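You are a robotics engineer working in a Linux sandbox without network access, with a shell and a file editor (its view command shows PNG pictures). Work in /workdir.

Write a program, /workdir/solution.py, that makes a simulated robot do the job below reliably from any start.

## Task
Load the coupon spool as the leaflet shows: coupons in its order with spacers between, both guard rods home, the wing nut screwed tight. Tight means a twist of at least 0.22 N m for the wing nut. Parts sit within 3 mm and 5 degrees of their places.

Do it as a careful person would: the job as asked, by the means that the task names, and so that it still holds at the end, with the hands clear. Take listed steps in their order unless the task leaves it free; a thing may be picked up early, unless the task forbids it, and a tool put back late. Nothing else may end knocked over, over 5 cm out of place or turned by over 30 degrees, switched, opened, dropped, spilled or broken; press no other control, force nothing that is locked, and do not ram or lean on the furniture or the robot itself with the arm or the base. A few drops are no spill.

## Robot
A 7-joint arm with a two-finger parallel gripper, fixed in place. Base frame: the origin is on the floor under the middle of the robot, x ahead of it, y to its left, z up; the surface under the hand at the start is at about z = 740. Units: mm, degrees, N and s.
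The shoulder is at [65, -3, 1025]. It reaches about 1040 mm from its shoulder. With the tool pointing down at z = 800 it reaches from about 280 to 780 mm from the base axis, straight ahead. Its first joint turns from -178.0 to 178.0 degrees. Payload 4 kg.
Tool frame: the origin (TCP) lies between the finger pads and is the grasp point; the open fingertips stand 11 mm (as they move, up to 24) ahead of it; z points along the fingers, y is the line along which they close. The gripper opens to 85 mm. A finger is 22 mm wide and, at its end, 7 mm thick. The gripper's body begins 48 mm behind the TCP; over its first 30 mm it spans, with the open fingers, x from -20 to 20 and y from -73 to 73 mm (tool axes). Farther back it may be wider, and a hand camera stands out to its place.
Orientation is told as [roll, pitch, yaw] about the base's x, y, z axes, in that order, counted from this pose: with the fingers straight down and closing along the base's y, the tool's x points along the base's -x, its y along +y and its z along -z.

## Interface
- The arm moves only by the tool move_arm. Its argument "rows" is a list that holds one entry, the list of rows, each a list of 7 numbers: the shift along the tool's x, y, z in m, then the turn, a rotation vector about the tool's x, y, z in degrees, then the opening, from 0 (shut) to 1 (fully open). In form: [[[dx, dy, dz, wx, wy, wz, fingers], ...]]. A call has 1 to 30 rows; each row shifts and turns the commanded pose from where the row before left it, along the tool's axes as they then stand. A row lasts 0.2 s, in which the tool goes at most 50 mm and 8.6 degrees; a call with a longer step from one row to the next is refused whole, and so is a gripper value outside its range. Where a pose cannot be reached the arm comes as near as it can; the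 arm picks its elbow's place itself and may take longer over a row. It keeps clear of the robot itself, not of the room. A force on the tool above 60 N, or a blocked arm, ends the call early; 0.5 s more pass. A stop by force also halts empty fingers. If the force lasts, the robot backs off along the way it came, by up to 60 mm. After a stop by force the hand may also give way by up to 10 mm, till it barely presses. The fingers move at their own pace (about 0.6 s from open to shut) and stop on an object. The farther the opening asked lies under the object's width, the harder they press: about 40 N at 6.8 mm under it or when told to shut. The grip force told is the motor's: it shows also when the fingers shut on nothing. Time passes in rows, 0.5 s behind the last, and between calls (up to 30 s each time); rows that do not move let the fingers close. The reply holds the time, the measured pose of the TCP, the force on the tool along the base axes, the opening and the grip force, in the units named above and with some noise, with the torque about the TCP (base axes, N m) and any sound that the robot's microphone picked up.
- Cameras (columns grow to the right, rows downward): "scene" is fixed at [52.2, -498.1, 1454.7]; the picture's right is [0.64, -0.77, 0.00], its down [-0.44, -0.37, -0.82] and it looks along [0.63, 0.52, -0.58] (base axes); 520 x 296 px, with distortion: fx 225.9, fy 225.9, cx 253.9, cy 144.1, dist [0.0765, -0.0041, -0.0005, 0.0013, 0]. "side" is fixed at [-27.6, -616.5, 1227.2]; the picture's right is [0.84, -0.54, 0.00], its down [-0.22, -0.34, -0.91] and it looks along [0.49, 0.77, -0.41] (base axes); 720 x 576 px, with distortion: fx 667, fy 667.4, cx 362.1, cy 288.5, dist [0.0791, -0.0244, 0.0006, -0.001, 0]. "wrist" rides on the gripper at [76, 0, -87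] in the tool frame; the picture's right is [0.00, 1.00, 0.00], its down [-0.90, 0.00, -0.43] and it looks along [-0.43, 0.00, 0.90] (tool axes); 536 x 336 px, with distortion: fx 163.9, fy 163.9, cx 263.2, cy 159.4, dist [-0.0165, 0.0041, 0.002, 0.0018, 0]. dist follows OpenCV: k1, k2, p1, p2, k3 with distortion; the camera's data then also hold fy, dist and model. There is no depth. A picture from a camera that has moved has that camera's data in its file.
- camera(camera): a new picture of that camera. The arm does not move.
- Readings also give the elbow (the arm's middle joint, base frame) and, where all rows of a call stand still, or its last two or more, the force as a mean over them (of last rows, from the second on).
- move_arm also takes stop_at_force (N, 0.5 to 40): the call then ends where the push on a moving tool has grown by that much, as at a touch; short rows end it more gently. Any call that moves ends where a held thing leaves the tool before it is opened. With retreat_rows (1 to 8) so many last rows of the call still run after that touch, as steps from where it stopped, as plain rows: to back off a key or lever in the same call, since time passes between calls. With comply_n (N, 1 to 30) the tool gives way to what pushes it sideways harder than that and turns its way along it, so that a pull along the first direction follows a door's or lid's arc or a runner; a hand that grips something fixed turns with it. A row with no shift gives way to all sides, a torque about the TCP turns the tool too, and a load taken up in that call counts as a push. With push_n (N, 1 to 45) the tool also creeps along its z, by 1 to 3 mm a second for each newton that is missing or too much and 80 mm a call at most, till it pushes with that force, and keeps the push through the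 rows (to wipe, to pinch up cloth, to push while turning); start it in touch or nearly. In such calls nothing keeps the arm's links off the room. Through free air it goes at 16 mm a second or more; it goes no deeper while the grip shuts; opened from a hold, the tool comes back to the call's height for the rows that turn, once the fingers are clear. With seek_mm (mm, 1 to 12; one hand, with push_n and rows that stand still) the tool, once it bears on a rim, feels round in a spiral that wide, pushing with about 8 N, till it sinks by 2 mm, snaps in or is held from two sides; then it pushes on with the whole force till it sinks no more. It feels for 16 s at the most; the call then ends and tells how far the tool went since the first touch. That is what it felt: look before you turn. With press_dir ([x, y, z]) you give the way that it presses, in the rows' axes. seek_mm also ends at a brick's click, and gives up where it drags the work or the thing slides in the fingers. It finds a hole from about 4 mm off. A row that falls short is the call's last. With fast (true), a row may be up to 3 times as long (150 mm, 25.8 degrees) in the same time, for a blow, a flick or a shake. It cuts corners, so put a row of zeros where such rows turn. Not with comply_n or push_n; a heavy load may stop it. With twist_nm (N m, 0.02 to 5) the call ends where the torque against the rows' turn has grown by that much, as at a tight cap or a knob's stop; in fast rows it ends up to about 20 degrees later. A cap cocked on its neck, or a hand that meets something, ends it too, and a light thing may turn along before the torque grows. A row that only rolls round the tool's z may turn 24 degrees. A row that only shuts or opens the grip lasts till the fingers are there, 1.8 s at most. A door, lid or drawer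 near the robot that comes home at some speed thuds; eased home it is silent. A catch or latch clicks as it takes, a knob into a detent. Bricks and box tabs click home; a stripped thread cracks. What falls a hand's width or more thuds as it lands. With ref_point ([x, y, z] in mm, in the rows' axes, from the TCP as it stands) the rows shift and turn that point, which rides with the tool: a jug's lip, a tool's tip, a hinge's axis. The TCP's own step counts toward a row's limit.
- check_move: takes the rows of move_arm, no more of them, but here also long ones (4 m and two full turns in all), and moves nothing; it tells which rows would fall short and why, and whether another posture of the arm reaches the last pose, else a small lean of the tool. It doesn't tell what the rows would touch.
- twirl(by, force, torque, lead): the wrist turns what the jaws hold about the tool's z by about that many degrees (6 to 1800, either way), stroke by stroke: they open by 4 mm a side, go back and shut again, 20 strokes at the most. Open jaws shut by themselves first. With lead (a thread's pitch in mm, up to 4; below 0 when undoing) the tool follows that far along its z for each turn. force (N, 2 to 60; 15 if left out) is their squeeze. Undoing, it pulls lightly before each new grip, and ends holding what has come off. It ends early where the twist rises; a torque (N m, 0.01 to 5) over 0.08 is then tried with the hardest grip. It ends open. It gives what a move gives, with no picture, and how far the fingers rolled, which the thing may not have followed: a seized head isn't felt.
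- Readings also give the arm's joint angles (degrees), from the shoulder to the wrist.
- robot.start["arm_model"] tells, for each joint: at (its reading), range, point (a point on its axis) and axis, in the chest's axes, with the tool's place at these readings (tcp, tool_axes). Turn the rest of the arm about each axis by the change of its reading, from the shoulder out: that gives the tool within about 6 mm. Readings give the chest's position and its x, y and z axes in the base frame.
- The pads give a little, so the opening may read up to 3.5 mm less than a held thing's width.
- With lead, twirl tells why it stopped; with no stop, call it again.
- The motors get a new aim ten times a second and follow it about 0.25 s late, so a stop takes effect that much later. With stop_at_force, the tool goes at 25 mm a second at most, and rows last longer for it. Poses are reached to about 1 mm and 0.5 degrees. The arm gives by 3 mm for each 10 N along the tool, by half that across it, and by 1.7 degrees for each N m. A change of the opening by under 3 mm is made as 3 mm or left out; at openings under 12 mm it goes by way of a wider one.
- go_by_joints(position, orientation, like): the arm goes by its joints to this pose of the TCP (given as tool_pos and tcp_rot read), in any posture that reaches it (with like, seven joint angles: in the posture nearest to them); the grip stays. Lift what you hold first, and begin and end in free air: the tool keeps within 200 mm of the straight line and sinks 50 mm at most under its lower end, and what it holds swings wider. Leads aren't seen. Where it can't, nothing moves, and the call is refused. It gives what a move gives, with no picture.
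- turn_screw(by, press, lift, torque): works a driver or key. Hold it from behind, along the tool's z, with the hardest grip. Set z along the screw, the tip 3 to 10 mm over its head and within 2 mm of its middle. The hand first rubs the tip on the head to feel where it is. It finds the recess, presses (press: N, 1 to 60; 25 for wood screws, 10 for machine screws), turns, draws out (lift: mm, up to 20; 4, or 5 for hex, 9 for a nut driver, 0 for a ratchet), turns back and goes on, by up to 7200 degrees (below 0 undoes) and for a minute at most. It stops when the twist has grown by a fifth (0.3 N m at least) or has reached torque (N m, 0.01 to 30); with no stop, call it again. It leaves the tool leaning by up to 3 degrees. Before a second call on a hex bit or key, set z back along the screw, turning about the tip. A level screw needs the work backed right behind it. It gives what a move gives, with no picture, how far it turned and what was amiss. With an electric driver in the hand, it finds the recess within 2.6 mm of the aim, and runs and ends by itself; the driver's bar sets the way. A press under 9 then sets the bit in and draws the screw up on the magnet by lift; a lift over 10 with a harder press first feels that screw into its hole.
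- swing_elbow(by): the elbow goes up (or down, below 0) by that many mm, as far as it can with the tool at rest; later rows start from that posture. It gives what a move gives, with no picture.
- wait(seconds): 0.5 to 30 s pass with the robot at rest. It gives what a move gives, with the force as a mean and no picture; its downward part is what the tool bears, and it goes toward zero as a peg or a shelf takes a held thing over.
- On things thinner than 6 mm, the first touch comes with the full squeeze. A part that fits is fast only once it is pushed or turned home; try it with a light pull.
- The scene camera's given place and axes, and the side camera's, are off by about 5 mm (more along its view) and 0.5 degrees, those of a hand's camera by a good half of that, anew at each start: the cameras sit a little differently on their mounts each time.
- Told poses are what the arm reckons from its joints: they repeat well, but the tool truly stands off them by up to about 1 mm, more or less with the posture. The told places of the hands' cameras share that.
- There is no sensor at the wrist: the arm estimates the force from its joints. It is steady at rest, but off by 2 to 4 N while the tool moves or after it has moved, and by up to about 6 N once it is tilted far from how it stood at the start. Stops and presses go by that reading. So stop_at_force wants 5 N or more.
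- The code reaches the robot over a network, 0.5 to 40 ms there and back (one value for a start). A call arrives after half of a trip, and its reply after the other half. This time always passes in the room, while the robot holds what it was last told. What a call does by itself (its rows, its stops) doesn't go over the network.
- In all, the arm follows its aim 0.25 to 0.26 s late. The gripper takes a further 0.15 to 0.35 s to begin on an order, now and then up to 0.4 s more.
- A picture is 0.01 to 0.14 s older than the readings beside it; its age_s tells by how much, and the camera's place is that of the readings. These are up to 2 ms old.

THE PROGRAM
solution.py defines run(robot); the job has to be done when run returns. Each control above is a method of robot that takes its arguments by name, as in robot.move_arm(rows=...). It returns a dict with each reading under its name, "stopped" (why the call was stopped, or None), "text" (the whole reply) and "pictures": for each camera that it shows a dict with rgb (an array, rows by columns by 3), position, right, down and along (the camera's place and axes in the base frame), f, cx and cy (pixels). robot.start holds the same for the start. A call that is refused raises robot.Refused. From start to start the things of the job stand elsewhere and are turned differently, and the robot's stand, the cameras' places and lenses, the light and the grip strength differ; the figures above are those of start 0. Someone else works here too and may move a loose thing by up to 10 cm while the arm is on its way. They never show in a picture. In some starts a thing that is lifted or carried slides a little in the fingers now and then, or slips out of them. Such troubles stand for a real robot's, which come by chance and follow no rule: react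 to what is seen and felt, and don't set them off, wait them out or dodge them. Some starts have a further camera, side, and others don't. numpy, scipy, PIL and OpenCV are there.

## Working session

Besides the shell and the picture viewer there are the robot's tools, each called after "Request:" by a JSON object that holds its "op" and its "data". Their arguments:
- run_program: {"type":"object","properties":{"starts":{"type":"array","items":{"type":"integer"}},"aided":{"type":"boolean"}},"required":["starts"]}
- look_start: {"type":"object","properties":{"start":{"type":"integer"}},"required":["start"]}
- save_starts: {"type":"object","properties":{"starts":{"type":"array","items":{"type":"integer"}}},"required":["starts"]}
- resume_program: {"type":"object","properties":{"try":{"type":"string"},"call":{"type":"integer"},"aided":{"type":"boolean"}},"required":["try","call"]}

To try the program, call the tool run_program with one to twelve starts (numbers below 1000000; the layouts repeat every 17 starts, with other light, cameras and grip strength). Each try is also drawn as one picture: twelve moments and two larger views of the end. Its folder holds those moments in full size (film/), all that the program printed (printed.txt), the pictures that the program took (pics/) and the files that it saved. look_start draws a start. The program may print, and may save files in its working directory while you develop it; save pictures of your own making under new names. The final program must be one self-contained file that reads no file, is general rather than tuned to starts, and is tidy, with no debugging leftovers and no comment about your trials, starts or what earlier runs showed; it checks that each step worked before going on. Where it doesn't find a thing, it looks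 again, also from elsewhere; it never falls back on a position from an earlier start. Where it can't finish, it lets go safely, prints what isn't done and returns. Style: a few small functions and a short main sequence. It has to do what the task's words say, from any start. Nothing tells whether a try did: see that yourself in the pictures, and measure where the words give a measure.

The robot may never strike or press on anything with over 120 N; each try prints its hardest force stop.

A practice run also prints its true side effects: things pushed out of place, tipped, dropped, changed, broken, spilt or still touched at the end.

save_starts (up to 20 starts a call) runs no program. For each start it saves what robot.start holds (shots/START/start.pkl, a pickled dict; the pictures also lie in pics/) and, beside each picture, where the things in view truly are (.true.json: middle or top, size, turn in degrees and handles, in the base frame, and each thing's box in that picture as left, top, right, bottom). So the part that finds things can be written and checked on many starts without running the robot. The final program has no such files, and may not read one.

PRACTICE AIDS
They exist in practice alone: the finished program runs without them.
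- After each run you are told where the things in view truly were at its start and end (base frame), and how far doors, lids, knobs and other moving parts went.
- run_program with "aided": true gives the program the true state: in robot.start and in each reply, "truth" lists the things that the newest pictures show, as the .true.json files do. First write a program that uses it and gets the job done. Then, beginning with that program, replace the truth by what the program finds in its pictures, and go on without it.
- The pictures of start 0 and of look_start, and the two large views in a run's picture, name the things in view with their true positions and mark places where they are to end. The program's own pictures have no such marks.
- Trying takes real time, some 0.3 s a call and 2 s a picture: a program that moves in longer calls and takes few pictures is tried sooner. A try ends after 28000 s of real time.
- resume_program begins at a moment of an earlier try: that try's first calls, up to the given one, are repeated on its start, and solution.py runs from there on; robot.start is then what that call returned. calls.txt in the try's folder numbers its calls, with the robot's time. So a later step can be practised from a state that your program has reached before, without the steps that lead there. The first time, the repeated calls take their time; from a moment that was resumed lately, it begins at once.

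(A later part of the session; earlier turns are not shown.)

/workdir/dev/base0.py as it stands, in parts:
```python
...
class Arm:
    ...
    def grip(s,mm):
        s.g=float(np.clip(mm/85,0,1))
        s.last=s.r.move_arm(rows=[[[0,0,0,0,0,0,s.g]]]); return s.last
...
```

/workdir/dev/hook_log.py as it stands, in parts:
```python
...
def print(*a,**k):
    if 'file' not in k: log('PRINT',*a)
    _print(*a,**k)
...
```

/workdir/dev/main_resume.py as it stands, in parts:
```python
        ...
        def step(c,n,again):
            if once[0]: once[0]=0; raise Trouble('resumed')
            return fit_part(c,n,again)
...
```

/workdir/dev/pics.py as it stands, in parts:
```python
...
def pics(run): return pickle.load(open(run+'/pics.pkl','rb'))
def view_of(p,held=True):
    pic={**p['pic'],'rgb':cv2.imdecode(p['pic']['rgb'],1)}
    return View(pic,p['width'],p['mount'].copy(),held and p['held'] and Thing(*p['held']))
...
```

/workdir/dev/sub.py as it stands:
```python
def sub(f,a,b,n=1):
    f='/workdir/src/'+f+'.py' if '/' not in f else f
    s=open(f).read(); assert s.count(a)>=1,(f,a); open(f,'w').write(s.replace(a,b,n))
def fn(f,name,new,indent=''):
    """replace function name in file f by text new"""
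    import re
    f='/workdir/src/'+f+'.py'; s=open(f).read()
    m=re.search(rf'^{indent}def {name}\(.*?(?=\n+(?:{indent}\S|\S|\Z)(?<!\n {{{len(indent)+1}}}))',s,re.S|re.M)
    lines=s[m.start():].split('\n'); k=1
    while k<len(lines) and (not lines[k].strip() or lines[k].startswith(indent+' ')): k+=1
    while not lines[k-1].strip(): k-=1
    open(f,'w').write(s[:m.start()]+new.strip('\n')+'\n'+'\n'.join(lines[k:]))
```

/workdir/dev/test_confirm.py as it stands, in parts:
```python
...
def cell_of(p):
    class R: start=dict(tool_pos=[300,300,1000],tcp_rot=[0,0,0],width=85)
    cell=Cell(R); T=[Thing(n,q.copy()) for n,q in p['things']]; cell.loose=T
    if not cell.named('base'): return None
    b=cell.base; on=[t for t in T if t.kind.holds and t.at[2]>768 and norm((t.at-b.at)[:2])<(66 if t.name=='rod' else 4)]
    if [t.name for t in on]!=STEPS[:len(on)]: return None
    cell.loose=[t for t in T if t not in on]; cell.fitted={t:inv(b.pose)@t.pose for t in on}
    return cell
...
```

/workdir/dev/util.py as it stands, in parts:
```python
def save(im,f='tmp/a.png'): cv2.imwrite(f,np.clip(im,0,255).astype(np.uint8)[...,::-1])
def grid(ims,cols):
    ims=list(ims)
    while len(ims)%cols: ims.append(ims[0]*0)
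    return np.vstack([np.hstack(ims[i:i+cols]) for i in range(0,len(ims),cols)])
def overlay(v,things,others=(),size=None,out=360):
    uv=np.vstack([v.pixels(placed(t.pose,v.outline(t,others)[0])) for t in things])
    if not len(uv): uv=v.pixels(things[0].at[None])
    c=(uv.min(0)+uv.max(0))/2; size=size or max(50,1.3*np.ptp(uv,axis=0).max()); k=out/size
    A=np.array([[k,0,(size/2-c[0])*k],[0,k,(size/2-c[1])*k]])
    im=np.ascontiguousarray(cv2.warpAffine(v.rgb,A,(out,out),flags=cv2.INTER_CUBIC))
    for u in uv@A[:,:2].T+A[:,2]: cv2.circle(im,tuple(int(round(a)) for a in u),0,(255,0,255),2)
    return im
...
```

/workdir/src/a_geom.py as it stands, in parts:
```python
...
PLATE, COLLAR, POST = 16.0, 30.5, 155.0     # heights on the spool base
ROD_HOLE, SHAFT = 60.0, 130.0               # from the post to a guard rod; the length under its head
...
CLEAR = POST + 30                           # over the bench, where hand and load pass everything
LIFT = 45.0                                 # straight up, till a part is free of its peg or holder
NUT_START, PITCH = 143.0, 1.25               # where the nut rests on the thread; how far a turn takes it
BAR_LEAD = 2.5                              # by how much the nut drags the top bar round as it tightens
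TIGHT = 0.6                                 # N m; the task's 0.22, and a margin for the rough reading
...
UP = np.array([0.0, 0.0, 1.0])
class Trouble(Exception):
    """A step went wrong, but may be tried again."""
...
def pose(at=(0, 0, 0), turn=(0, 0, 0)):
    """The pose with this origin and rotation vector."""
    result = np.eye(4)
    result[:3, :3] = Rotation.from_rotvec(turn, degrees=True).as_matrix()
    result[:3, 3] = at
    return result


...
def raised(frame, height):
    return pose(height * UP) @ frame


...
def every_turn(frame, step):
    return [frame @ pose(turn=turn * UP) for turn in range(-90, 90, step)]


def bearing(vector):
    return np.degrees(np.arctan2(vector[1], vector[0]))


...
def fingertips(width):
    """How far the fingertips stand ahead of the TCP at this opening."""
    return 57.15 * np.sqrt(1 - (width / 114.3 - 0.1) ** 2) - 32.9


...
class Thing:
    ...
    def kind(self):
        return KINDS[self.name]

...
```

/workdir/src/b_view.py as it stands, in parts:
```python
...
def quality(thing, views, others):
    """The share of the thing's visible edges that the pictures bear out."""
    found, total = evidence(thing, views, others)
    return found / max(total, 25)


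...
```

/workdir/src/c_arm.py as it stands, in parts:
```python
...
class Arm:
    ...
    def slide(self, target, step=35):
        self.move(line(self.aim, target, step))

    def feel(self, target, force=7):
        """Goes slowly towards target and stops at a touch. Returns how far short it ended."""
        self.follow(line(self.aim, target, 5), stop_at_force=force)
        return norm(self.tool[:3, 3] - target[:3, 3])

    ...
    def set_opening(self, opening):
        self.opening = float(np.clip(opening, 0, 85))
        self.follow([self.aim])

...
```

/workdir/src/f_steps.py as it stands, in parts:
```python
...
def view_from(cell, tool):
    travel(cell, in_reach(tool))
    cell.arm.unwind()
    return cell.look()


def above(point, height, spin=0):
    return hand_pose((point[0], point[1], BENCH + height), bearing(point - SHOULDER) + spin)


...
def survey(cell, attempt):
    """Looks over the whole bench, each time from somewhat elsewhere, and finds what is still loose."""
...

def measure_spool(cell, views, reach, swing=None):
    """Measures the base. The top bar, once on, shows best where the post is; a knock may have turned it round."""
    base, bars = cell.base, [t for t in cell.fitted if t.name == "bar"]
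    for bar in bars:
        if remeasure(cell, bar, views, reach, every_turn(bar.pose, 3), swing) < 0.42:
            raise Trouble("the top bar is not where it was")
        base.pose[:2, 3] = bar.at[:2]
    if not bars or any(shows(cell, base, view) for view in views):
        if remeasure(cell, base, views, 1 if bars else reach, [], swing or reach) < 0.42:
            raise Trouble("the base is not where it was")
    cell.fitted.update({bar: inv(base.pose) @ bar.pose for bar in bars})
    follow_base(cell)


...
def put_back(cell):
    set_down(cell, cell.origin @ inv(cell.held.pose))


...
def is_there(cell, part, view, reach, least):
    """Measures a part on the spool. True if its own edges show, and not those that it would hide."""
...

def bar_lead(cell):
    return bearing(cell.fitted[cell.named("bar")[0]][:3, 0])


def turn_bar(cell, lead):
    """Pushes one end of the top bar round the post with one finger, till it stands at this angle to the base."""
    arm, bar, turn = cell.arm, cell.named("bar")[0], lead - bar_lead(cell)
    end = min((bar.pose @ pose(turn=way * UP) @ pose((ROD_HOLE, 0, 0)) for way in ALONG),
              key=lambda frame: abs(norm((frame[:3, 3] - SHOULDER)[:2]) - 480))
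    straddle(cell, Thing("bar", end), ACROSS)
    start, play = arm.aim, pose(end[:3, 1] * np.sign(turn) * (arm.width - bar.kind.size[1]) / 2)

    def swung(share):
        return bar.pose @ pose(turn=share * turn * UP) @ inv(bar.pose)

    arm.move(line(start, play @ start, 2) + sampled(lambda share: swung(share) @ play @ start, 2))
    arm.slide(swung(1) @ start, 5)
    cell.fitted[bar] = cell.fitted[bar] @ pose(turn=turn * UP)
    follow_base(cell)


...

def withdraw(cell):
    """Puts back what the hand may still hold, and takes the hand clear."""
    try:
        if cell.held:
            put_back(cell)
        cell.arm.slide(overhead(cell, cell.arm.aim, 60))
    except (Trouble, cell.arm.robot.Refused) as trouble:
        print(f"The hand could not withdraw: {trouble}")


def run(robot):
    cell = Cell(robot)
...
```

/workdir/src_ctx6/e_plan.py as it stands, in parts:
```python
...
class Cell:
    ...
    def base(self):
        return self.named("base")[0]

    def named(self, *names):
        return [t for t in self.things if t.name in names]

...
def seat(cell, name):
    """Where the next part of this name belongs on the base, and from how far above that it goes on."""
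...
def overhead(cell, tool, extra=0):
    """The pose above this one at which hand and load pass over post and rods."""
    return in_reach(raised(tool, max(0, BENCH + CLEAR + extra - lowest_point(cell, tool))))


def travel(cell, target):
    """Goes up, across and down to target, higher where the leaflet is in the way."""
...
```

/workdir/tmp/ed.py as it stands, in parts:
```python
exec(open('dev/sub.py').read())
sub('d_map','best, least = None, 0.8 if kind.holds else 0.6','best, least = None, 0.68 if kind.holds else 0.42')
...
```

View /workdir/runs/038_start118/film.png

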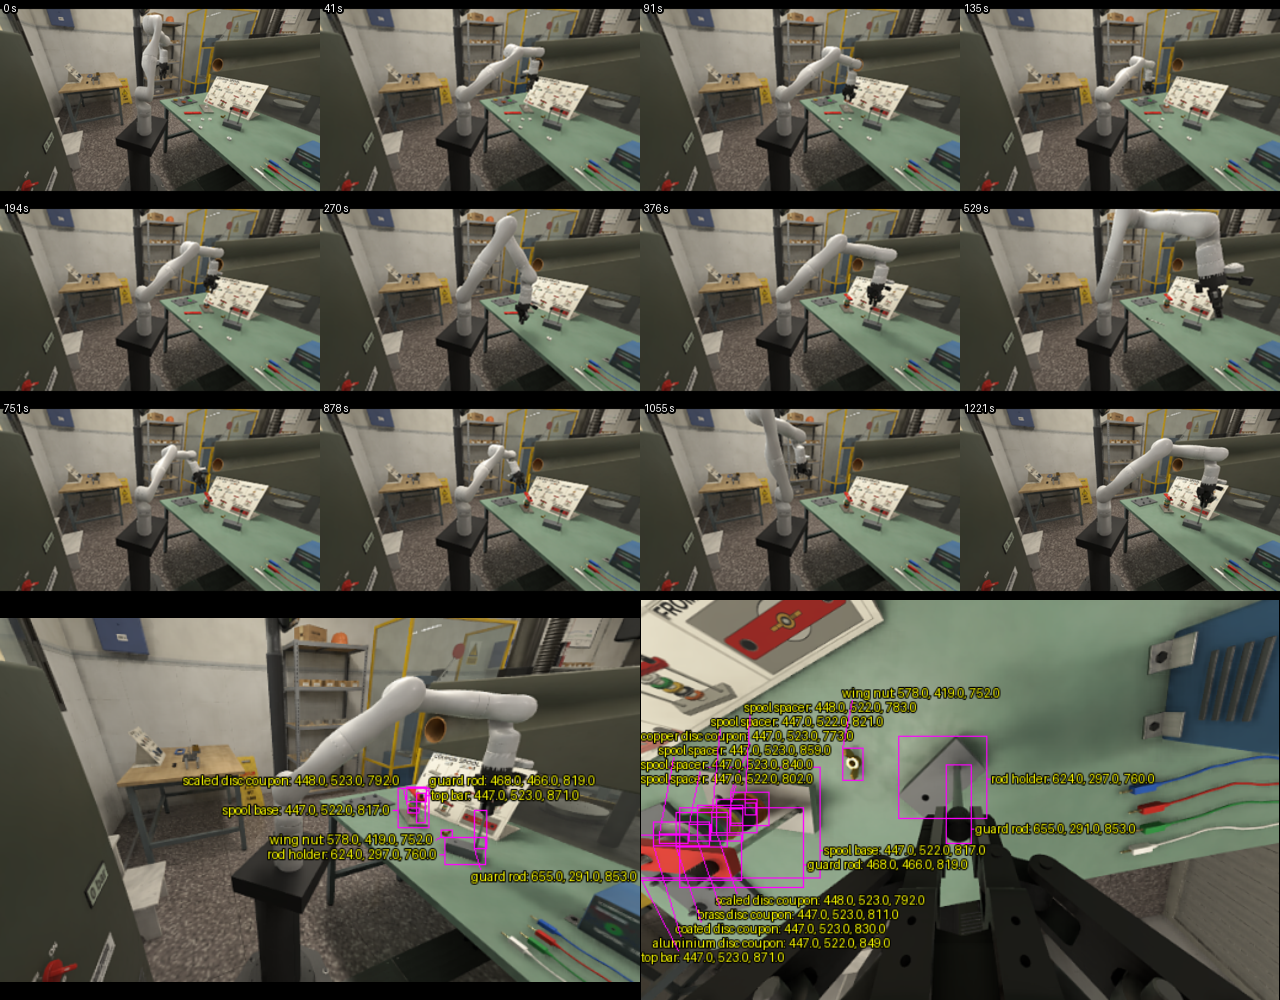

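```bash
cd /workdir; f(){ sed 's/ F \[/ F[/; s/ T [-0-9.]* w/ w/; s/ t [0-9.]* / /' | cut -c1-220; }; grep -E "^\[(238|241|279|282|335|338|363|366|372|374|403|40[4-9])\]" runs/038_start118/log.txt | f; echo ...; awk -F'[][]' '$2>=500' runs/038_start118/log.txt | grep -v "mv \(swing\|[0-9]*  \[.* 10[56][0-9]\.[0-9]\] \[\)" | grep -v "q base\|q holder" | f | tail -70
```

```text
[238]     mv 12  [448.0, 522.4, 940.2] [0.0, 0.3, -126.5] F[0.2, -1.2, 0.6] w 84.8 0.1 j [55, 53, 4, 42, -3, 85, 2] 
[241]   q rod 0.96 at [597.83 307.36 874.  ] tilt 0.0 yaw -16.8 err [ 0.83  1.36 -1.  ] true tilt 1 yaw 164.0 
[241]   q base 0.93 at [446.9  522.5  739.99] tilt 0.0 yaw -69.9 err [-0.09  0.49  6.74] true tilt 0 yaw -70.0 
[241]   q holder 0.83 at [623.99 297.23 740.  ] tilt 0.0 yaw -16.4 err [-0.01  0.23 -0.  ] true tilt 0 yaw -16.0 
[279]   q bar 0.82 at [447.04 522.28 865.5 ] tilt 0.0 yaw -76.0 err [ 0.04  0.28 -0.49] true tilt 0 yaw -76.0 
[279]   q base 0.85 at [447.07 522.4  740.  ] tilt 0.0 yaw -70.1 err [0.07 0.4  6.75] true tilt 0 yaw -70.0 
[279]   q rod 0.36 at [463.08 462.26 875.5 ] tilt 3.0 yaw -68.5 err [-81.11 -38.74  72.58] true tilt 88 yaw -179.0 
[282]   q bar 0.82 at [447.09 522.82 865.5 ] tilt 0.0 yaw -76.2 err [ 0.09  0.82 -0.49] true tilt 0 yaw -76.0 
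[282]   q base 0.92 at [447.76 522.74 740.  ] tilt 0.0 yaw -70.0 err [0.76 0.74 6.75] true tilt 0 yaw -70.0 
[282]   q rod 0.57 at [464.65 464.74 875.5 ] tilt 3.4 yaw -69.9 err [-79.11 -36.4   72.6 ] true tilt 88 yaw -179.0 
[282] < confirm False
[282] > straighten_rod
[335]   q bar 0.84 at [447.44 522.77 865.5 ] tilt 0.0 yaw -70.3 err [ 0.44 -0.23 -0.49] true tilt 0 yaw -70.0 
[335]   q base 0.86 at [446.95 522.53 740.  ] tilt 0.0 yaw -70.1 err [-0.05  0.53  6.75] true tilt 0 yaw -70.0 
[335]   q rod 0.41 at [468.36 463.91 875.5 ] tilt 0.2 yaw -70.2 err [ 91.19 206.81  72.5 ] true tilt 88 yaw -106.0 
[338]   q bar 0.81 at [447.69 523.15 865.5 ] tilt 0.0 yaw -70.3 err [ 0.69  0.15 -0.49] true tilt 0 yaw -70.0 
[338]   q base 0.85 at [447.7  522.62 740.  ] tilt 0.0 yaw -69.9 err [0.7  0.62 6.75] true tilt 0 yaw -70.0 
[338]   q rod 0.54 at [470.88 467.46 875.5 ] tilt 0.3 yaw -69.6 err [ 94.07 210.27  72.5 ] true tilt 88 yaw -106.0 
[338] < confirm False
[338] > straighten_rod
[363]   q bar 0.85 at [446.97 523.41 865.5 ] tilt 0.0 yaw -70.3 err [-0.03  0.41 -0.49] true tilt 0 yaw -70.0 
[363]   q base 0.91 at [446.59 522.83 740.  ] tilt 0.0 yaw -69.9 err [-0.41  0.83  6.75] true tilt 0 yaw -70.0 
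[363]   q rod 0.89 at [ 439.93  496.4  1056.28] tilt 1.4 yaw -129.8 err [-0.33  0.09  0.3 ] true tilt 0 yaw -145.0 HELD
[363]   q rod 0.89 at [ 439.93  496.4  1056.28] tilt 1.4 yaw -129.8 err [-0.33  0.09  0.3 ] true tilt 0 yaw -145.0 HELD
[366]   q bar 0.82 at [446.96 523.39 865.5 ] tilt 0.0 yaw -70.3 err [-0.04  0.39 -0.49] true tilt 0 yaw -70.0 
[366]   q base 0.96 at [446.48 522.95 740.  ] tilt 0.0 yaw -69.9 err [-0.52  0.95  6.75] true tilt 0 yaw -70.0 
[372]   q bar 0.42 at [445.06 525.02 865.5 ] tilt 0.0 yaw -65.3 err [-2.94  4.02 -2.49] true tilt 11 yaw -70.0 
[372]   q bar 0.52 at [445.58 525.18 865.5 ] tilt 0.0 yaw -66.9 err [-2.42  4.18 -2.49] true tilt 11 yaw -70.0 
[372]   q base 0.84 at [446.93 522.54 740.  ] tilt 0.0 yaw -70.1 err [-0.07  0.54  6.75] true tilt 0 yaw -70.0 
[372]   q rod 0.94 at [467.67 465.9  875.5 ] tilt 2.0 yaw -76.2 err [-1.35 -1.84 -0.47] true tilt 0 yaw -145.0 
[374]   q bar 0.47 at [446.95 528.09 865.5 ] tilt 0.0 yaw -73.0 err [-1.05  7.09 -2.49] true tilt 11 yaw -70.0 
[374]   q bar 0.47 at [446.97 528.11 865.5 ] tilt 0.0 yaw -73.0 err [-1.03  7.11 -2.49] true tilt 11 yaw -70.0 
[374]   q base 0.58 at [446.74 525.86 740.  ] tilt 0.0 yaw -70.0 err [-0.26  3.86  6.75] true tilt 0 yaw -70.0 
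[374]   q rod 0.96 at [468.5  466.19 875.5 ] tilt 1.5 yaw -71.3 err [ 1.8  -0.43 -0.48] true tilt 0 yaw -145.0 
[374] < confirm False
[374] PRINT Trouble with the rod: the rod is not seen in its place
[374] > survey 3
[403]   q bar 0.51 at [445.33 525.21 865.5 ] tilt 0.0 yaw -67.0 err [-2.67  4.21 -2.49] true tilt 11 yaw -70.0 
[403]   q bar 0.51 at [445.36 525.1  865.5 ] tilt 0.0 yaw -67.0 err [-2.64  4.1  -2.49] true tilt 11 yaw -70.0 
[403]   q base 0.89 at [446.65 522.6  740.  ] tilt 0.0 yaw -70.2 err [-0.35  0.6   6.75] true tilt 0 yaw -70.0 
[403]   q rod 0.95 at [467.46 466.   875.5 ] tilt 2.0 yaw -73.6 err [-1.48 -1.77 -0.47] true tilt 0 yaw -145.0 
[404]     mv 16  [468.8, 469.9, 939.8] [0.0, -0.1, -40.9] F[1.2, 0.2, 1.2] w 85.2 0.0 j [38, 51, -28, 51, 21, 82, 79] 
[405]     mv swing_elbow {'by': 100} [468.7, 470.0, 940.0] [0.0, -0.1, -40.9] F[1.5, -1.5, -0.3] w 85.2 0.2 j [41, 50, -20, 52, 16, 81, 82] 
[406]   q bar 0.49 at [446.88 528.16 865.5 ] tilt 0.0 yaw -73.2 err [-1.12  7.16 -2.49] true tilt 11 yaw -70.0 
[406]   q bar 0.52 at [447.02 528.11 865.5 ] tilt 0.0 yaw -73.3 err [-0.98  7.11 -2.49] true tilt 11 yaw -70.0 
[406]   q base 0.89 at [447.77 523.14 740.  ] tilt 0.0 yaw -69.8 err [0.77 1.14 6.75] true tilt 0 yaw -70.0 
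[406]   q rod 0.98 at [468.43 466.01 875.5 ] tilt 2.8 yaw -69.7 err [ 2.45 -1.84 -0.44] true tilt 0 yaw -145.0 
[406] < confirm False
[406] > straighten_rod
[407]   q rod 0.37 at [462.91 470.42 887.48] tilt 2.8 yaw -70.9 err [-3.11  2.53 11.55] true tilt 0 yaw -145.0 
[407] < straighten_rod False
[407] > pick rod
[407] > plan_grip rod
[407] < plan_grip (7.5, array([  -0.,   -0., -120.]), 180, 32, 16, 0)
[408]     mv 30  [388.3, 562.2, 949.0] [0.1, 31.9, 154.3] F[-1.5, 0.1, -0.6] w 47.2 0.1 j [82, 57, 25, 44, 11, 84, -94] 
[409]     mv 1  [388.2, 562.2, 948.8] [0.1, 31.9, 154.3] F[-1.5, 0.0, -0.7] w 47.2 0.2 j [82, 57, 25, 44, 11, 84, -94] 
...
[513] found base[448, 523, 740] board[224, 631, 740] holder[624, 297, 740] leaflet[593, 579, 740] 
[514]     mv 15  [447.4, 522.3, 939.6] [0.0, -0.1, -26.6] F[-1.3, -1.4, 0.6] w 85.2 0.0 j [45, 56, -28, 41, 23, 87, 91] 
[517]     mv 18  [447.6, 523.2, 940.0] [-0.3, 0.1, -136.4] F[-0.7, -0.6, -1.0] w 85.2 0.0 j [54, 53, 4, 42, -3, 85, -8] 
[519]     mv 18  [447.3, 523.2, 940.2] [0.1, 0.0, 113.5] F[0.8, 0.6, -0.7] w 85.2 0.0 j [61, 54, 23, 42, -19, 87, -112] 
[521] found nut[578, 419, 740] rod[656, 290, 874] MISSING
[521] > fit_part rod True
[521] > confirm rod 0.42
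[522]     mv 19  [463.6, 470.1, 940.4] [0.1, -0.2, -130.5] F[-0.1, -1.5, 0.4] w 85.2 0.1 j [44, 49, -13, 52, 10, 80, -5] 
[523]   q bar 0.52 at [445.55 525.3  865.5 ] tilt 0.0 yaw -67.1 err [-2.45  4.3  -2.49] true tilt 11 yaw -70.0 
[523]   q bar 0.52 at [445.61 525.17 865.5 ] tilt 0.0 yaw -67.1 err [-2.39  4.17 -2.49] true tilt 11 yaw -70.0 
[523]   q rod 0.83 at [467.78 465.78 875.49] tilt 2.0 yaw -72.7 err [-0.96 -2.08 -0.47] true tilt 0 yaw -145.0 
[524]     mv 16  [468.7, 469.7, 940.5] [0.2, 0.1, -41.0] F[0.1, -0.5, -0.2] w 85.2 0.1 j [37, 51, -31, 52, 24, 82, 78] 
[526]   q bar 0.49 at [446.73 528.17 865.5 ] tilt 0.0 yaw -73.2 err [-1.27  7.17 -2.49] true tilt 11 yaw -70.0 
[526]   q bar 0.51 at [446.82 528.05 865.5 ] tilt 0.0 yaw -73.3 err [-1.18  7.04 -2.49] true tilt 11 yaw -70.0 
[526]   q rod 0.98 at [468.26 465.97 875.49] tilt 2.8 yaw -70.8 err [ 2.21 -2.02 -0.44] true tilt 0 yaw -145.0 
[526] < confirm False
[526] > straighten_rod
[527]   q rod 0.46 at [462.72 470.38 887.48] tilt 2.8 yaw -70.9 err [-3.33  2.39 11.54] true tilt 0 yaw -145.0 
[527] < straighten_rod False
[527] > pick rod
[527] > plan_grip rod
[527] < plan_grip (16, array([0., 0., 9.]), 315, 0, 16, 0)
[528]     mv 18  [655.1, 290.6, 944.3] [0.0, -0.3, -149.0] F[0.3, 0.9, 0.8] w 56.4 0.0 j [28, 56, 9, 35, -8, 90, 8] 
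[529]   q rod 0.97 at [655.4  290.52 874.  ] tilt 0.0 yaw -14.8 err [ 1.4   1.52 -1.  ] true tilt 1 yaw 164.0 
[530]     mv 2  [655.3, 290.6, 932.0] [0.0, -0.3, -149.5] F[-0.4, -0.3, 1.3] w 32.5 0.1 j [28, 56, 9, 37, -8, 87, 8] 
[531]   q rod 0.97 at [655.31 290.53 874.  ] tilt 0.0 yaw -14.9 err [ 1.31  1.53 -1.  ] true tilt 1 yaw 164.0 
[532]     mv 2  [655.1, 290.7, 928.7] [0.1, 0.2, -150.0] F[0.2, -1.1, 1.5] w 32.5 0.2 j [29, 56, 9, 39, -8, 86, 7] 
[533]     mv 7 {'stop_at_force': 7} [655.1, 290.5, 899.9] [0.1, 0.2, -150.0] F[1.7, -1.1, 3.1] w 32.5 0.0 j [29, 56, 9, 43, -8, 81, 7] 
[534]     mv 1  [655.1, 290.6, 900.1] [0.1, 0.2, -150.0] F[1.7, -1.1, 3.1] w 15.6 30.5 j [29, 56, 9, 43, -8, 81, 7] 
[535]     mv 7  [655.4, 290.7, 945.1] [0.1, 0.2, -150.0] F[0.5, 0.0, 0.0] w 15.6 31.2 j [28, 56, 9, 36, -7, 88, 7] 
[535] > line_up (0, 0)
[536]     mv 15  [429.7, 488.5, 1082.0] [2.6, 1.4, -159.7] F[-1.4, -0.8, 0.2] w 15.6 30.9 j [57, 48, 14, 28, -7, 106, -30] 
[537]   q bar 0.91 at [446.98 524.84 865.5 ] tilt 0.0 yaw -68.6 err [-1.02  3.84 -2.49] true tilt 11 yaw -70.0 
[537]   q rod 0.98 at [ 430.26  488.02 1055.96] tilt 3.0 yaw -24.5 err [-0.37  0.05 -0.96] true tilt 3 yaw 154.0 HELD
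[537]   q rod 0.98 at [ 430.61  488.18 1056.52] tilt 3.0 yaw -24.5 err [-0.13  0.18 -0.4 ] true tilt 3 yaw 154.0 HELD
[539]     mv 3  [471.1, 471.9, 1048.3] [0.2, 1.9, -160.3] F[1.5, -1.4, 12.1] w 15.6 31.1 j [53, 47, 12, 36, -8, 97, -26] 
[539] PRINT Trouble with the rod: the arm fell short of its aim
[539] > survey 7
[559] found base[448, 523, 740] board[224, 630, 740] holder[625, 297, 740] leaflet[593, 579, 740] 
[560]     mv 15  [425.6, 492.8, 1080.0] [-0.3, 0.3, -17.6] F[-1.1, -1.7, -1.8] w 15.6 30.9 j [48, 50, -27, 26, 21, 107, 103] 
[563]     mv 18  [426.3, 493.6, 1079.9] [0.0, -0.3, -127.3] F[0.2, -1.6, 0.4] w 15.6 30.9 j [53, 48, 0, 27, 0, 106, -1] 
[565]     mv 18  [426.0, 493.4, 1080.5] [-0.1, -0.1, 122.6] F[-1.1, -0.6, 1.2] w 15.6 30.7 j [58, 47, 18, 28, -13, 105, -106] 
[566] found nut[578, 419, 740] MISSING
[566] > fit_part rod True
[566] > line_up (0, 0)
[567]     mv 22  [491.1, 439.9, 1080.1] [-0.9, 1.1, -100.3] F[-0.7, 0.0, -1.6] w 15.6 30.4 j [44, 48, -3, 28, 1, 104, 34] 
[568]   q bar 0.79 at [447.72 522.73 865.51] tilt 0.0 yaw -70.8 err [-0.28  0.73 -0.48] true tilt 1 yaw -71.0 
[568]   q rod 0.99 at [ 490.41  440.14 1053.93] tilt 2.8 yaw 34.9 err [ 0.09 -0.32 -0.01] true tilt 2 yaw -146.0 HELD
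[568]   q rod 0.99 at [ 490.41  440.14 1053.93] tilt 2.8 yaw 34.9 err [ 0.09 -0.32 -0.01] true tilt 2 yaw -146.0 HELD
[570]     mv 3  [466.9, 465.0, 1049.4] [0.1, 4.2, -100.3] F[1.1, -2.1, 12.0] w 15.6 30.6 j [46, 43, -4, 43, 1, 91, 31] 
[570] PRINT Trouble with the rod: the arm fell short of its aim
[570] PRINT Not done: rod, rod, nut, tightening; the rod could not be done.
[570] > put_back
[571]     mv 14  [654.5, 290.3, 936.1] [0.0, 3.5, -150.0] F[0.4, -1.4, -1.4] w 15.6 30.9 j [28, 52, 6, 46, -6, 79, 7] 
[571] PRINT The hand could not withdraw: the arm fell short of its aim
[572] VERDICT cop773 spa783 sca792 spa802 bra811 spa821 coa830 spa840 alu849 spa859 bar871t2y0 rod819/0.6 base [447.0, 522.0, 817.0] -70.0
```

```bash
cd /workdir; python3 - <<'E'
exec(open('dev/sub.py').read())
sub('a_geom','''BAR_LEAD = 2.5 ''','''JAMMED = 11.0                               # the slope at which the top bar wedges on post and rod
BAR_LEAD = 2.5 ''')
sub('f_steps','''def measure_spool(cell''','''def bar_lead(cell):
    return bearing(cell.fitted[cell.named("bar")[0]][:3, 0])


def bar_poses(cell):
    """How the top bar may rest on the stack: a knock can turn it round the post, and a rod can drag it aslant."""
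    level = raised(cell.base.pose, COLLAR + sum(t.kind.thick for t in cell.fitted if t.name != "bar"))
    return every_turn(level, 3) + [level @ pose(2 * UP, (bar_lead(cell) + turn) * UP) @ pose(turn=(0, slope, 0))
                                   for turn in around(6, 2) for slope in (-JAMMED, JAMMED)]


def measure_spool(cell''')
sub('f_steps','''"""Measures the base. The top bar, once on, shows best where the post is; a knock may have turned it round."""''','''"""Measures the base, and first the top bar once it is on: that shows best where the post is."""''')
sub('f_steps','every_turn(bar.pose, 3), swing)','bar_poses(cell), swing)')
s=open('src/f_steps.py').read()
a='''def bar_lead(cell):
    return bearing(cell.fitted[cell.named("bar")[0]][:3, 0])


def turn_bar'''
assert a in s; open('src/f_steps.py','w').write(s.replace(a,'def turn_bar'))
fn('f_steps','confirm','''
def level_bar(cell, bar):
    """Presses the raised end of the top bar down with shut fingers."""
    end = bar.pose @ pose((ROD_HOLE * np.sign(bar.pose[2, 0]), 0, 0))
    tool = above(end[:3, 3], COLLAR + sum(t.kind.thick for t in cell.fitted) + fingertips(0) + 0.5)
    cell.arm.opening = 0
    travel(cell, raised(tool, LIFT))
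    cell.arm.feel(tool, 15)
    cell.arm.slide(raised(tool, LIFT))


def view_of_seat(cell, name, spin):
    """A picture of the place of the next part, with the spool measured and its top bar level."""
    for _ in range(3):
        cell.arm.opening = 85
        view = view_from(cell, above((cell.base.pose @ seat(cell, name)[0])[:3, 3], CLEAR + 15, spin))
        measure_spool(cell, [view], 5)
        slanting = [t for t in cell.fitted if t.name == "bar" and abs(t.pose[2, 0]) > 0.1]
        if not slanting:
            return view
        level_bar(cell, *slanting)
    raise Trouble("the top bar stays jammed")


def confirm(cell, name, least=0.42):
    """Looks whether the part sits in its place, and if so counts it as fitted."""
    for spin in (0, 90):
        view = view_of_seat(cell, name, spin)
        place = cell.base.pose @ seat(cell, name)[0]
        part = Thing(name, place)
        if is_there(cell, part, view, 1.5, least) and norm(part.at - place[:3, 3]) < 3.2:
            cell.fitted[part] = inv(cell.base.pose) @ part.pose
            return True
    return False
''')
fn('f_steps','persist','''
def take_stock(cell, what, trouble):
    """Notes a trouble, and whether the hand still holds its part."""
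    print(f"Trouble with the {what}: {trouble}")
    cell.failed.append(cell.arm.aim)
    if cell.held and cell.arm.width < cell.grip.hold.width - 4:
        cell.held = None
    if not cell.held and cell.arm.width < 30:
        cell.arm.set_opening(30)


def persist(cell, step, name):
    """Does a step; after any trouble it looks over the bench and tries again."""
    for attempt in range(10):
        try:
            if attempt or cell.clutter is None:
                survey(cell, attempt)
            return step(cell, name, attempt > 0)
        except (Trouble, cell.arm.robot.Refused) as trouble:
            take_stock(cell, name, trouble)
    raise Trouble(f"the {name} could not be done")
''')
fn('f_steps','withdraw','''
def withdraw(cell):
    """Puts back what the hand may still hold, and takes the hand clear."""
    for _ in range(3):
        try:
            if cell.held:
                put_back(cell)
            return cell.arm.slide(overhead(cell, cell.arm.aim, 60))
        except (Trouble, cell.arm.robot.Refused) as trouble:
            take_stock(cell, "way out", trouble)
''')
E
awk 'length>120' src/*.py
cat > dev/t.py <<'E'
src=open('dev/test_confirm.py').read().split('def judge')[0]; exec(src)
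P={p['call']:p for p in pics('runs/038_start118')}; T=[]
for k,prior in ((372,372),(374,372),(374,374),(403,403),(406,406),(523,523),(526,526),(537,372),(568,372),(568,568)):
    c=cell_of({**P[k],'things':P[prior]['things']})
    if not c: print(k,'no cell'); continue
    v=view_of(P[k]); measure_spool(c,[v],5); bar=c.named('bar')[0]
    print(k,prior,'slope',bar.pose[2,0].round(2),'lead',round(bar_lead(c),1),'q',round(quality(bar,[v],c.things),2),bar.at,c.base.at); T.append(overlay(v,[bar],c.things,out=300))
save(grid(T,5))
E
python3 dev/t.py
```

```text
372 372 slope -0.19 lead -0.1 q 0.78 [447.63 522.43 867.5 ] [446.94 522.51 740.  ]
374 372 slope -0.19 lead -0.3 q 0.82 [448.04 522.88 867.5 ] [447.89 522.62 740.  ]
374 374 slope -0.19 lead -0.3 q 0.81 [448.04 522.88 867.5 ] [447.89 522.62 740.  ]
403 403 slope -0.19 lead 0.0 q 0.75 [447.44 522.39 867.5 ] [446.66 522.58 740.  ]
406 406 slope -0.19 lead -0.3 q 0.79 [447.98 522.97 867.5 ] [447.89 522.73 740.  ]Traceback (most recent call last):
  File "/workdir/dev/t.py", line 7, in <module>
    print(k,prior,'slope',bar.pose[2,0].round(2),'lead',round(bar_lead(c),1),'q',round(quality(bar,[v],c.things),2),bar.at,c.base.at); T.append(overlay(v,[bar],c.things,out=300))
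                                                              ~~~~~~~~^^^
  File "/workdir/src/f_steps.py", line 102, in bar_lead
    return bearing(cell.fitted[cell.named("bar")[0]][:3, 0])
                   ~~~~~~~~~~~^^^^^^^^^^^^^^^^^^^^^^
KeyError: Thing(name='bar', pose=array([[  0.29,   0.96,   0.  , 446.73],
       [ -0.96,   0.29,  -0.  , 528.08],
       [ -0.  ,   0.  ,   1.  , 865.5 ],
       [  0.  ,   0.  ,   0.  ,   1.  ]]))
```

View /workdir/tmp/a.png

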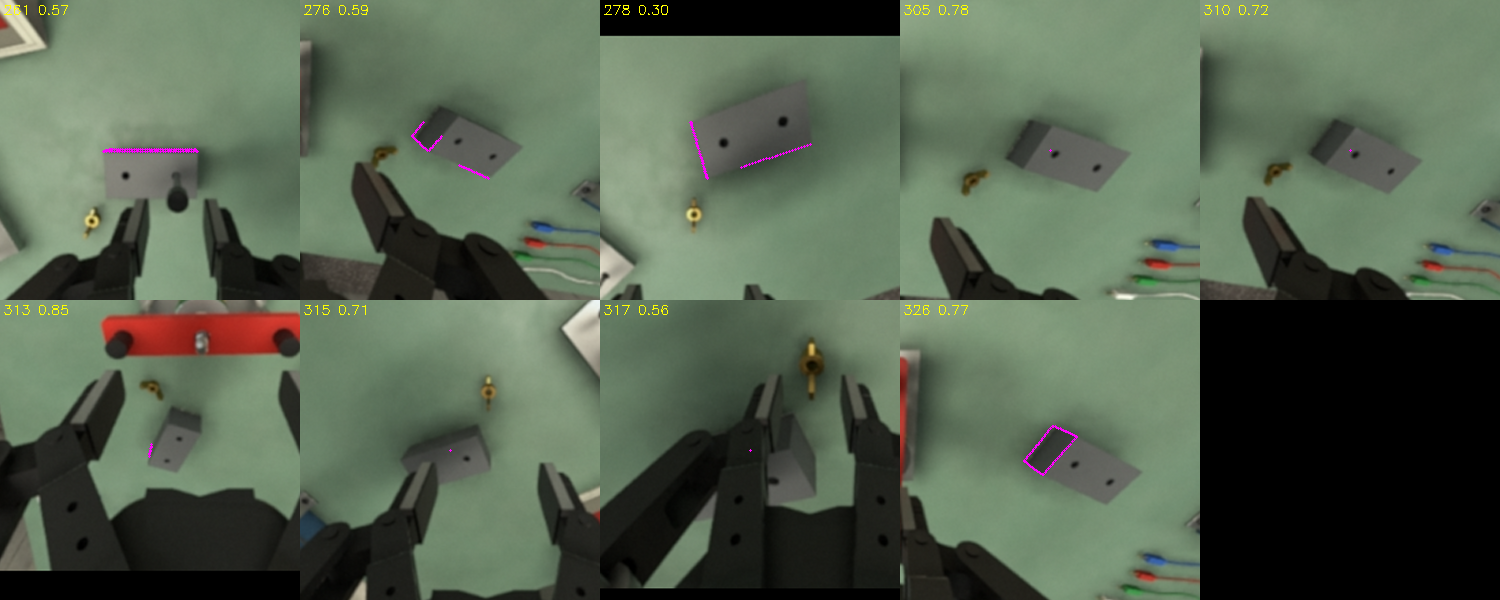

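```bash
cd /workdir && ls -la . src dev && wc -l src/*.py && cat dev/build.sh dev/st.py dev/main_resume.py dev/sum.sh
```

```text
.:
total 132
drwxr-xr-x  14 agent agent  4096 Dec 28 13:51 .
drwxr-xr-x  22 root  root   4096 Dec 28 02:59 ..
drwxr-xr-x   2 agent agent  4096 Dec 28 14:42 __pycache__
drwxr-xr-x   2 agent agent  4096 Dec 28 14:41 dev
drwxr-xr-x   3 agent agent  4096 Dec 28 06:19 old
drwxr-xr-x   2 agent agent  4096 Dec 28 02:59 pics
drwxr-xr-x 110 agent agent  4096 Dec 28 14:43 runs
drwxr-xr-x  19 agent agent  4096 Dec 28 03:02 shots
-rw-r--r--   1 agent agent 72629 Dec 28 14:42 solution.py
drwxr-xr-x   2 agent agent  4096 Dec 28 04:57 src
drwxr-xr-x   2 agent agent  4096 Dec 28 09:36 src_ctx4
drwxr-xr-x   2 agent agent  4096 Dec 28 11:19 src_ctx5
drwxr-xr-x   2 agent agent  4096 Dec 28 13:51 src_ctx6
drwxr-xr-x   3 agent agent  4096 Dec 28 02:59 start0
drwxr-xr-x   2 agent agent  4096 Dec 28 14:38 tmp

dev:
total 276
drwxr-xr-x  2 agent agent 4096 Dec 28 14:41 .
drwxr-xr-x 14 agent agent 4096 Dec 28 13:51 ..
-rw-r--r--  1 agent agent 2540 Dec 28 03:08 base0.py
-rwxr-xr-x  1 agent agent  207 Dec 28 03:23 build.sh
-rw-r--r--  1 agent agent 1193 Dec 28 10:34 conf.py
-rw-r--r--  1 agent agent  904 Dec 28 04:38 data.py
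-rw-r--r--  1 agent agent 1275 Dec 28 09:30 drops.py
-rw-r--r--  1 agent agent 2412 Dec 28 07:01 fit_nut.py
-rw-r--r--  1 agent agent 1512 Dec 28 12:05 hook_drop.py
-rw-r--r--  1 agent agent 5916 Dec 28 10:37 hook_log.py
-rw-r--r--  1 agent agent  531 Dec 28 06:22 hook_truth.py
-rwxr-xr-x  1 agent agent   44 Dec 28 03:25 last.sh
-rw-r--r--  1 agent agent  963 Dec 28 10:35 lk.py
-rw-r--r--  1 agent agent  146 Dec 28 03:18 load.py
-rw-r--r--  1 agent agent  479 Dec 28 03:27 main1.py
-rw-r--r--  1 agent agent  841 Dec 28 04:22 main2.py
-rw-r--r--  1 agent agent  779 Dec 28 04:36 main3.py
-rw-r--r--  1 agent agent  333 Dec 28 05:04 main4.py
-rw-r--r--  1 agent agent  761 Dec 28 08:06 main5.py
-rw-r--r--  1 agent agent  990 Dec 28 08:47 main6.py
-rw-r--r--  1 agent agent 1035 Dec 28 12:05 main_resume.py
-rw-r--r--  1 agent agent 1190 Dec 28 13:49 mem.py
-rw-r--r--  1 agent agent  791 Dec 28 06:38 mk_layouts.py
-rw-r--r--  1 agent agent 1099 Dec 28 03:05 mont.py
-rw-r--r--  1 agent agent  632 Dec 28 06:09 pics.py
-rw-r--r--  1 agent agent  999 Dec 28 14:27 replay.py
-rw-r--r--  1 agent agent  581 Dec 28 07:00 show.py
-rw-r--r--  1 agent agent  700 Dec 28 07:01 show2.py
-rw-r--r--  1 agent agent  732 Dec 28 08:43 show3.py
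-rw-r--r--  1 agent agent  942 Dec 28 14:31 show_confirm.py
-rw-r--r--  1 agent agent   83 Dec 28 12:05 st.py
-rw-r--r--  1 agent agent 1317 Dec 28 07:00 stat.py
-rw-r--r--  1 agent agent  667 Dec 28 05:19 sub.py
-rwxr-xr-x  1 agent agent  328 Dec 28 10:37 sum.sh
-rw-r--r--  1 agent agent  604 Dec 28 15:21 t.py
-rw-r--r--  1 agent agent  971 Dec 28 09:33 t1.py
-rw-r--r--  1 agent agent  891 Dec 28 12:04 t10.py
-rw-r--r--  1 agent agent  691 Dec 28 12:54 t11.py
-rw-r--r--  1 agent agent  891 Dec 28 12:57 t12.py
-rw-r--r--  1 agent agent  855 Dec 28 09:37 t2.py
-rw-r--r--  1 agent agent 1811 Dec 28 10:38 t3.py
-rw-r--r--  1 agent agent 1153 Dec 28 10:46 t4.py
-rw-r--r--  1 agent agent  958 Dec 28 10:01 t5.py
-rw-r--r--  1 agent agent  982 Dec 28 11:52 t6.py
-rw-r--r--  1 agent agent 1411 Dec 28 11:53 t7.py
-rw-r--r--  1 agent agent  877 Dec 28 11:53 t8.py
-rw-r--r--  1 agent agent  873 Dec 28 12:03 t9.py
-rw-r--r--  1 agent agent 2177 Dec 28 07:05 test_base.py
-rw-r--r--  1 agent agent 1127 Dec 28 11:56 test_cal.py
-rw-r--r--  1 agent agent 2641 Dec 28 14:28 test_confirm.py
-rw-r--r--  1 agent agent 2106 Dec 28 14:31 test_confirm2.py
-rw-r--r--  1 agent agent 1447 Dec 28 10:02 test_find.py
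-rw-r--r--  1 agent agent 2172 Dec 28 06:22 test_fit.py
-rw-r--r--  1 agent agent 1412 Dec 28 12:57 test_held.py
-rw-r--r--  1 agent agent 1001 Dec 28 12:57 test_lying.py
-rw-r--r--  1 agent agent 1757 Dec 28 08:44 test_nut.py
-rw-r--r--  1 agent agent 2351 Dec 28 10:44 test_plan.py
-rw-r--r--  1 agent agent  782 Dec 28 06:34 test_plan2.py
-rw-r--r--  1 agent agent 1398 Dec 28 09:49 test_plan3.py
-rw-r--r--  1 agent agent 1319 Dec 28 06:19 test_rod.py
-rw-r--r--  1 agent agent 1575 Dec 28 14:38 test_spool.py
-rw-r--r--  1 agent agent 1060 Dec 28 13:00 test_survey.py
-rw-r--r--  1 agent agent 1144 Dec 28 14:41 test_tall.py
-rw-r--r--  1 agent agent  948 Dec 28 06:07 tw.py
-rw-r--r--  1 agent agent 1126 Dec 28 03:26 util.py
-rw-r--r--  1 agent agent 1227 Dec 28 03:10 v0.py
-rw-r--r--  1 agent agent 4500 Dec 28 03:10 v1.py

src:
total 84
drwxr-xr-x  2 agent agent  4096 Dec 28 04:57 .
drwxr-xr-x 14 agent agent  4096 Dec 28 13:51 ..
-rw-r--r--  1 agent agent 11567 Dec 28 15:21 a_geom.py
-rw-r--r--  1 agent agent 10653 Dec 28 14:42 b_view.py
-rw-r--r--  1 agent agent  6263 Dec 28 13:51 c_arm.py
-rw-r--r--  1 agent agent  7470 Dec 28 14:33 d_map.py
-rw-r--r--  1 agent agent 11500 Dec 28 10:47 e_plan.py
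-rw-r--r--  1 agent agent 20760 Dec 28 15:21 f_steps.py
  262 src/a_geom.py
  191 src/b_view.py
  133 src/c_arm.py
  134 src/d_map.py
  229 src/e_plan.py
  478 src/f_steps.py
 1427 total
#!/bin/bash
# build.sh [dev files...]
cd /workdir; cat src/*.py > solution.py
for f in "$@"; do echo >> solution.py; cat dev/$f.py >> solution.py; done
python3 -m py_compile solution.py && wc -l solution.py
STATE='/workdir/runs/033_*/state_*.pkl'; AGAIN=0; TIGHTEN=0; SPAN=(15,300); SEED=1
def run(robot):
    robot=Counted(robot)
    try:
        import glob
        def same(f):
            r=pickle.load(open(f,'rb'))['reading']; return norm(np.subtract(r['tool_pos'],robot.start.get('tool_pos',r['tool_pos'])))+abs(r['time']-robot.start['time'])/100
        f=min(glob.glob(STATE),key=same); log('STATE',f,same(f))
        cell=load_state(robot,f)
        once=[globals().get('AGAIN',0)]
        def step(c,n,again):
            if once[0]: once[0]=0; raise Trouble('resumed')
            return fit_part(c,n,again)
        try:
            for name in STEPS[len(cell.fitted):]: persist(cell,step,name)
            if globals().get('TIGHTEN',1): persist(cell,tighten,'nut')
        except Trouble as t: print('Not done',t)
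        withdraw(cell); verdict(robot)
    except Exception: log(traceback.format_exc()); raise
    finally:
        for i in range(0,len(_TILES),40): cv2.imwrite(f'tiles{i//40}.jpg',np.clip(grid(_TILES[i:i+40],8),0,255).astype(np.uint8)[...,::-1])
        pickle.dump(_PICS,open('pics.pkl','wb'))
#!/bin/bash
for r in "$@"; do echo "== $r $(grep -c . $r/calls.txt) calls; lastT $(grep 'wait T' $r/log.txt | tail -1 | sed 's/.*T \[//; s/\].*//' | awk '{print $3}') adv $(grep -c '> turn_bar' $r/log.txt)"; grep -E 'PRINT|VERDICT|Traceback|Error|TEXT|MISSING' $r/log.txt | sed 's/found .* MISSING/MISSING/' | cut -c1-220; done
```

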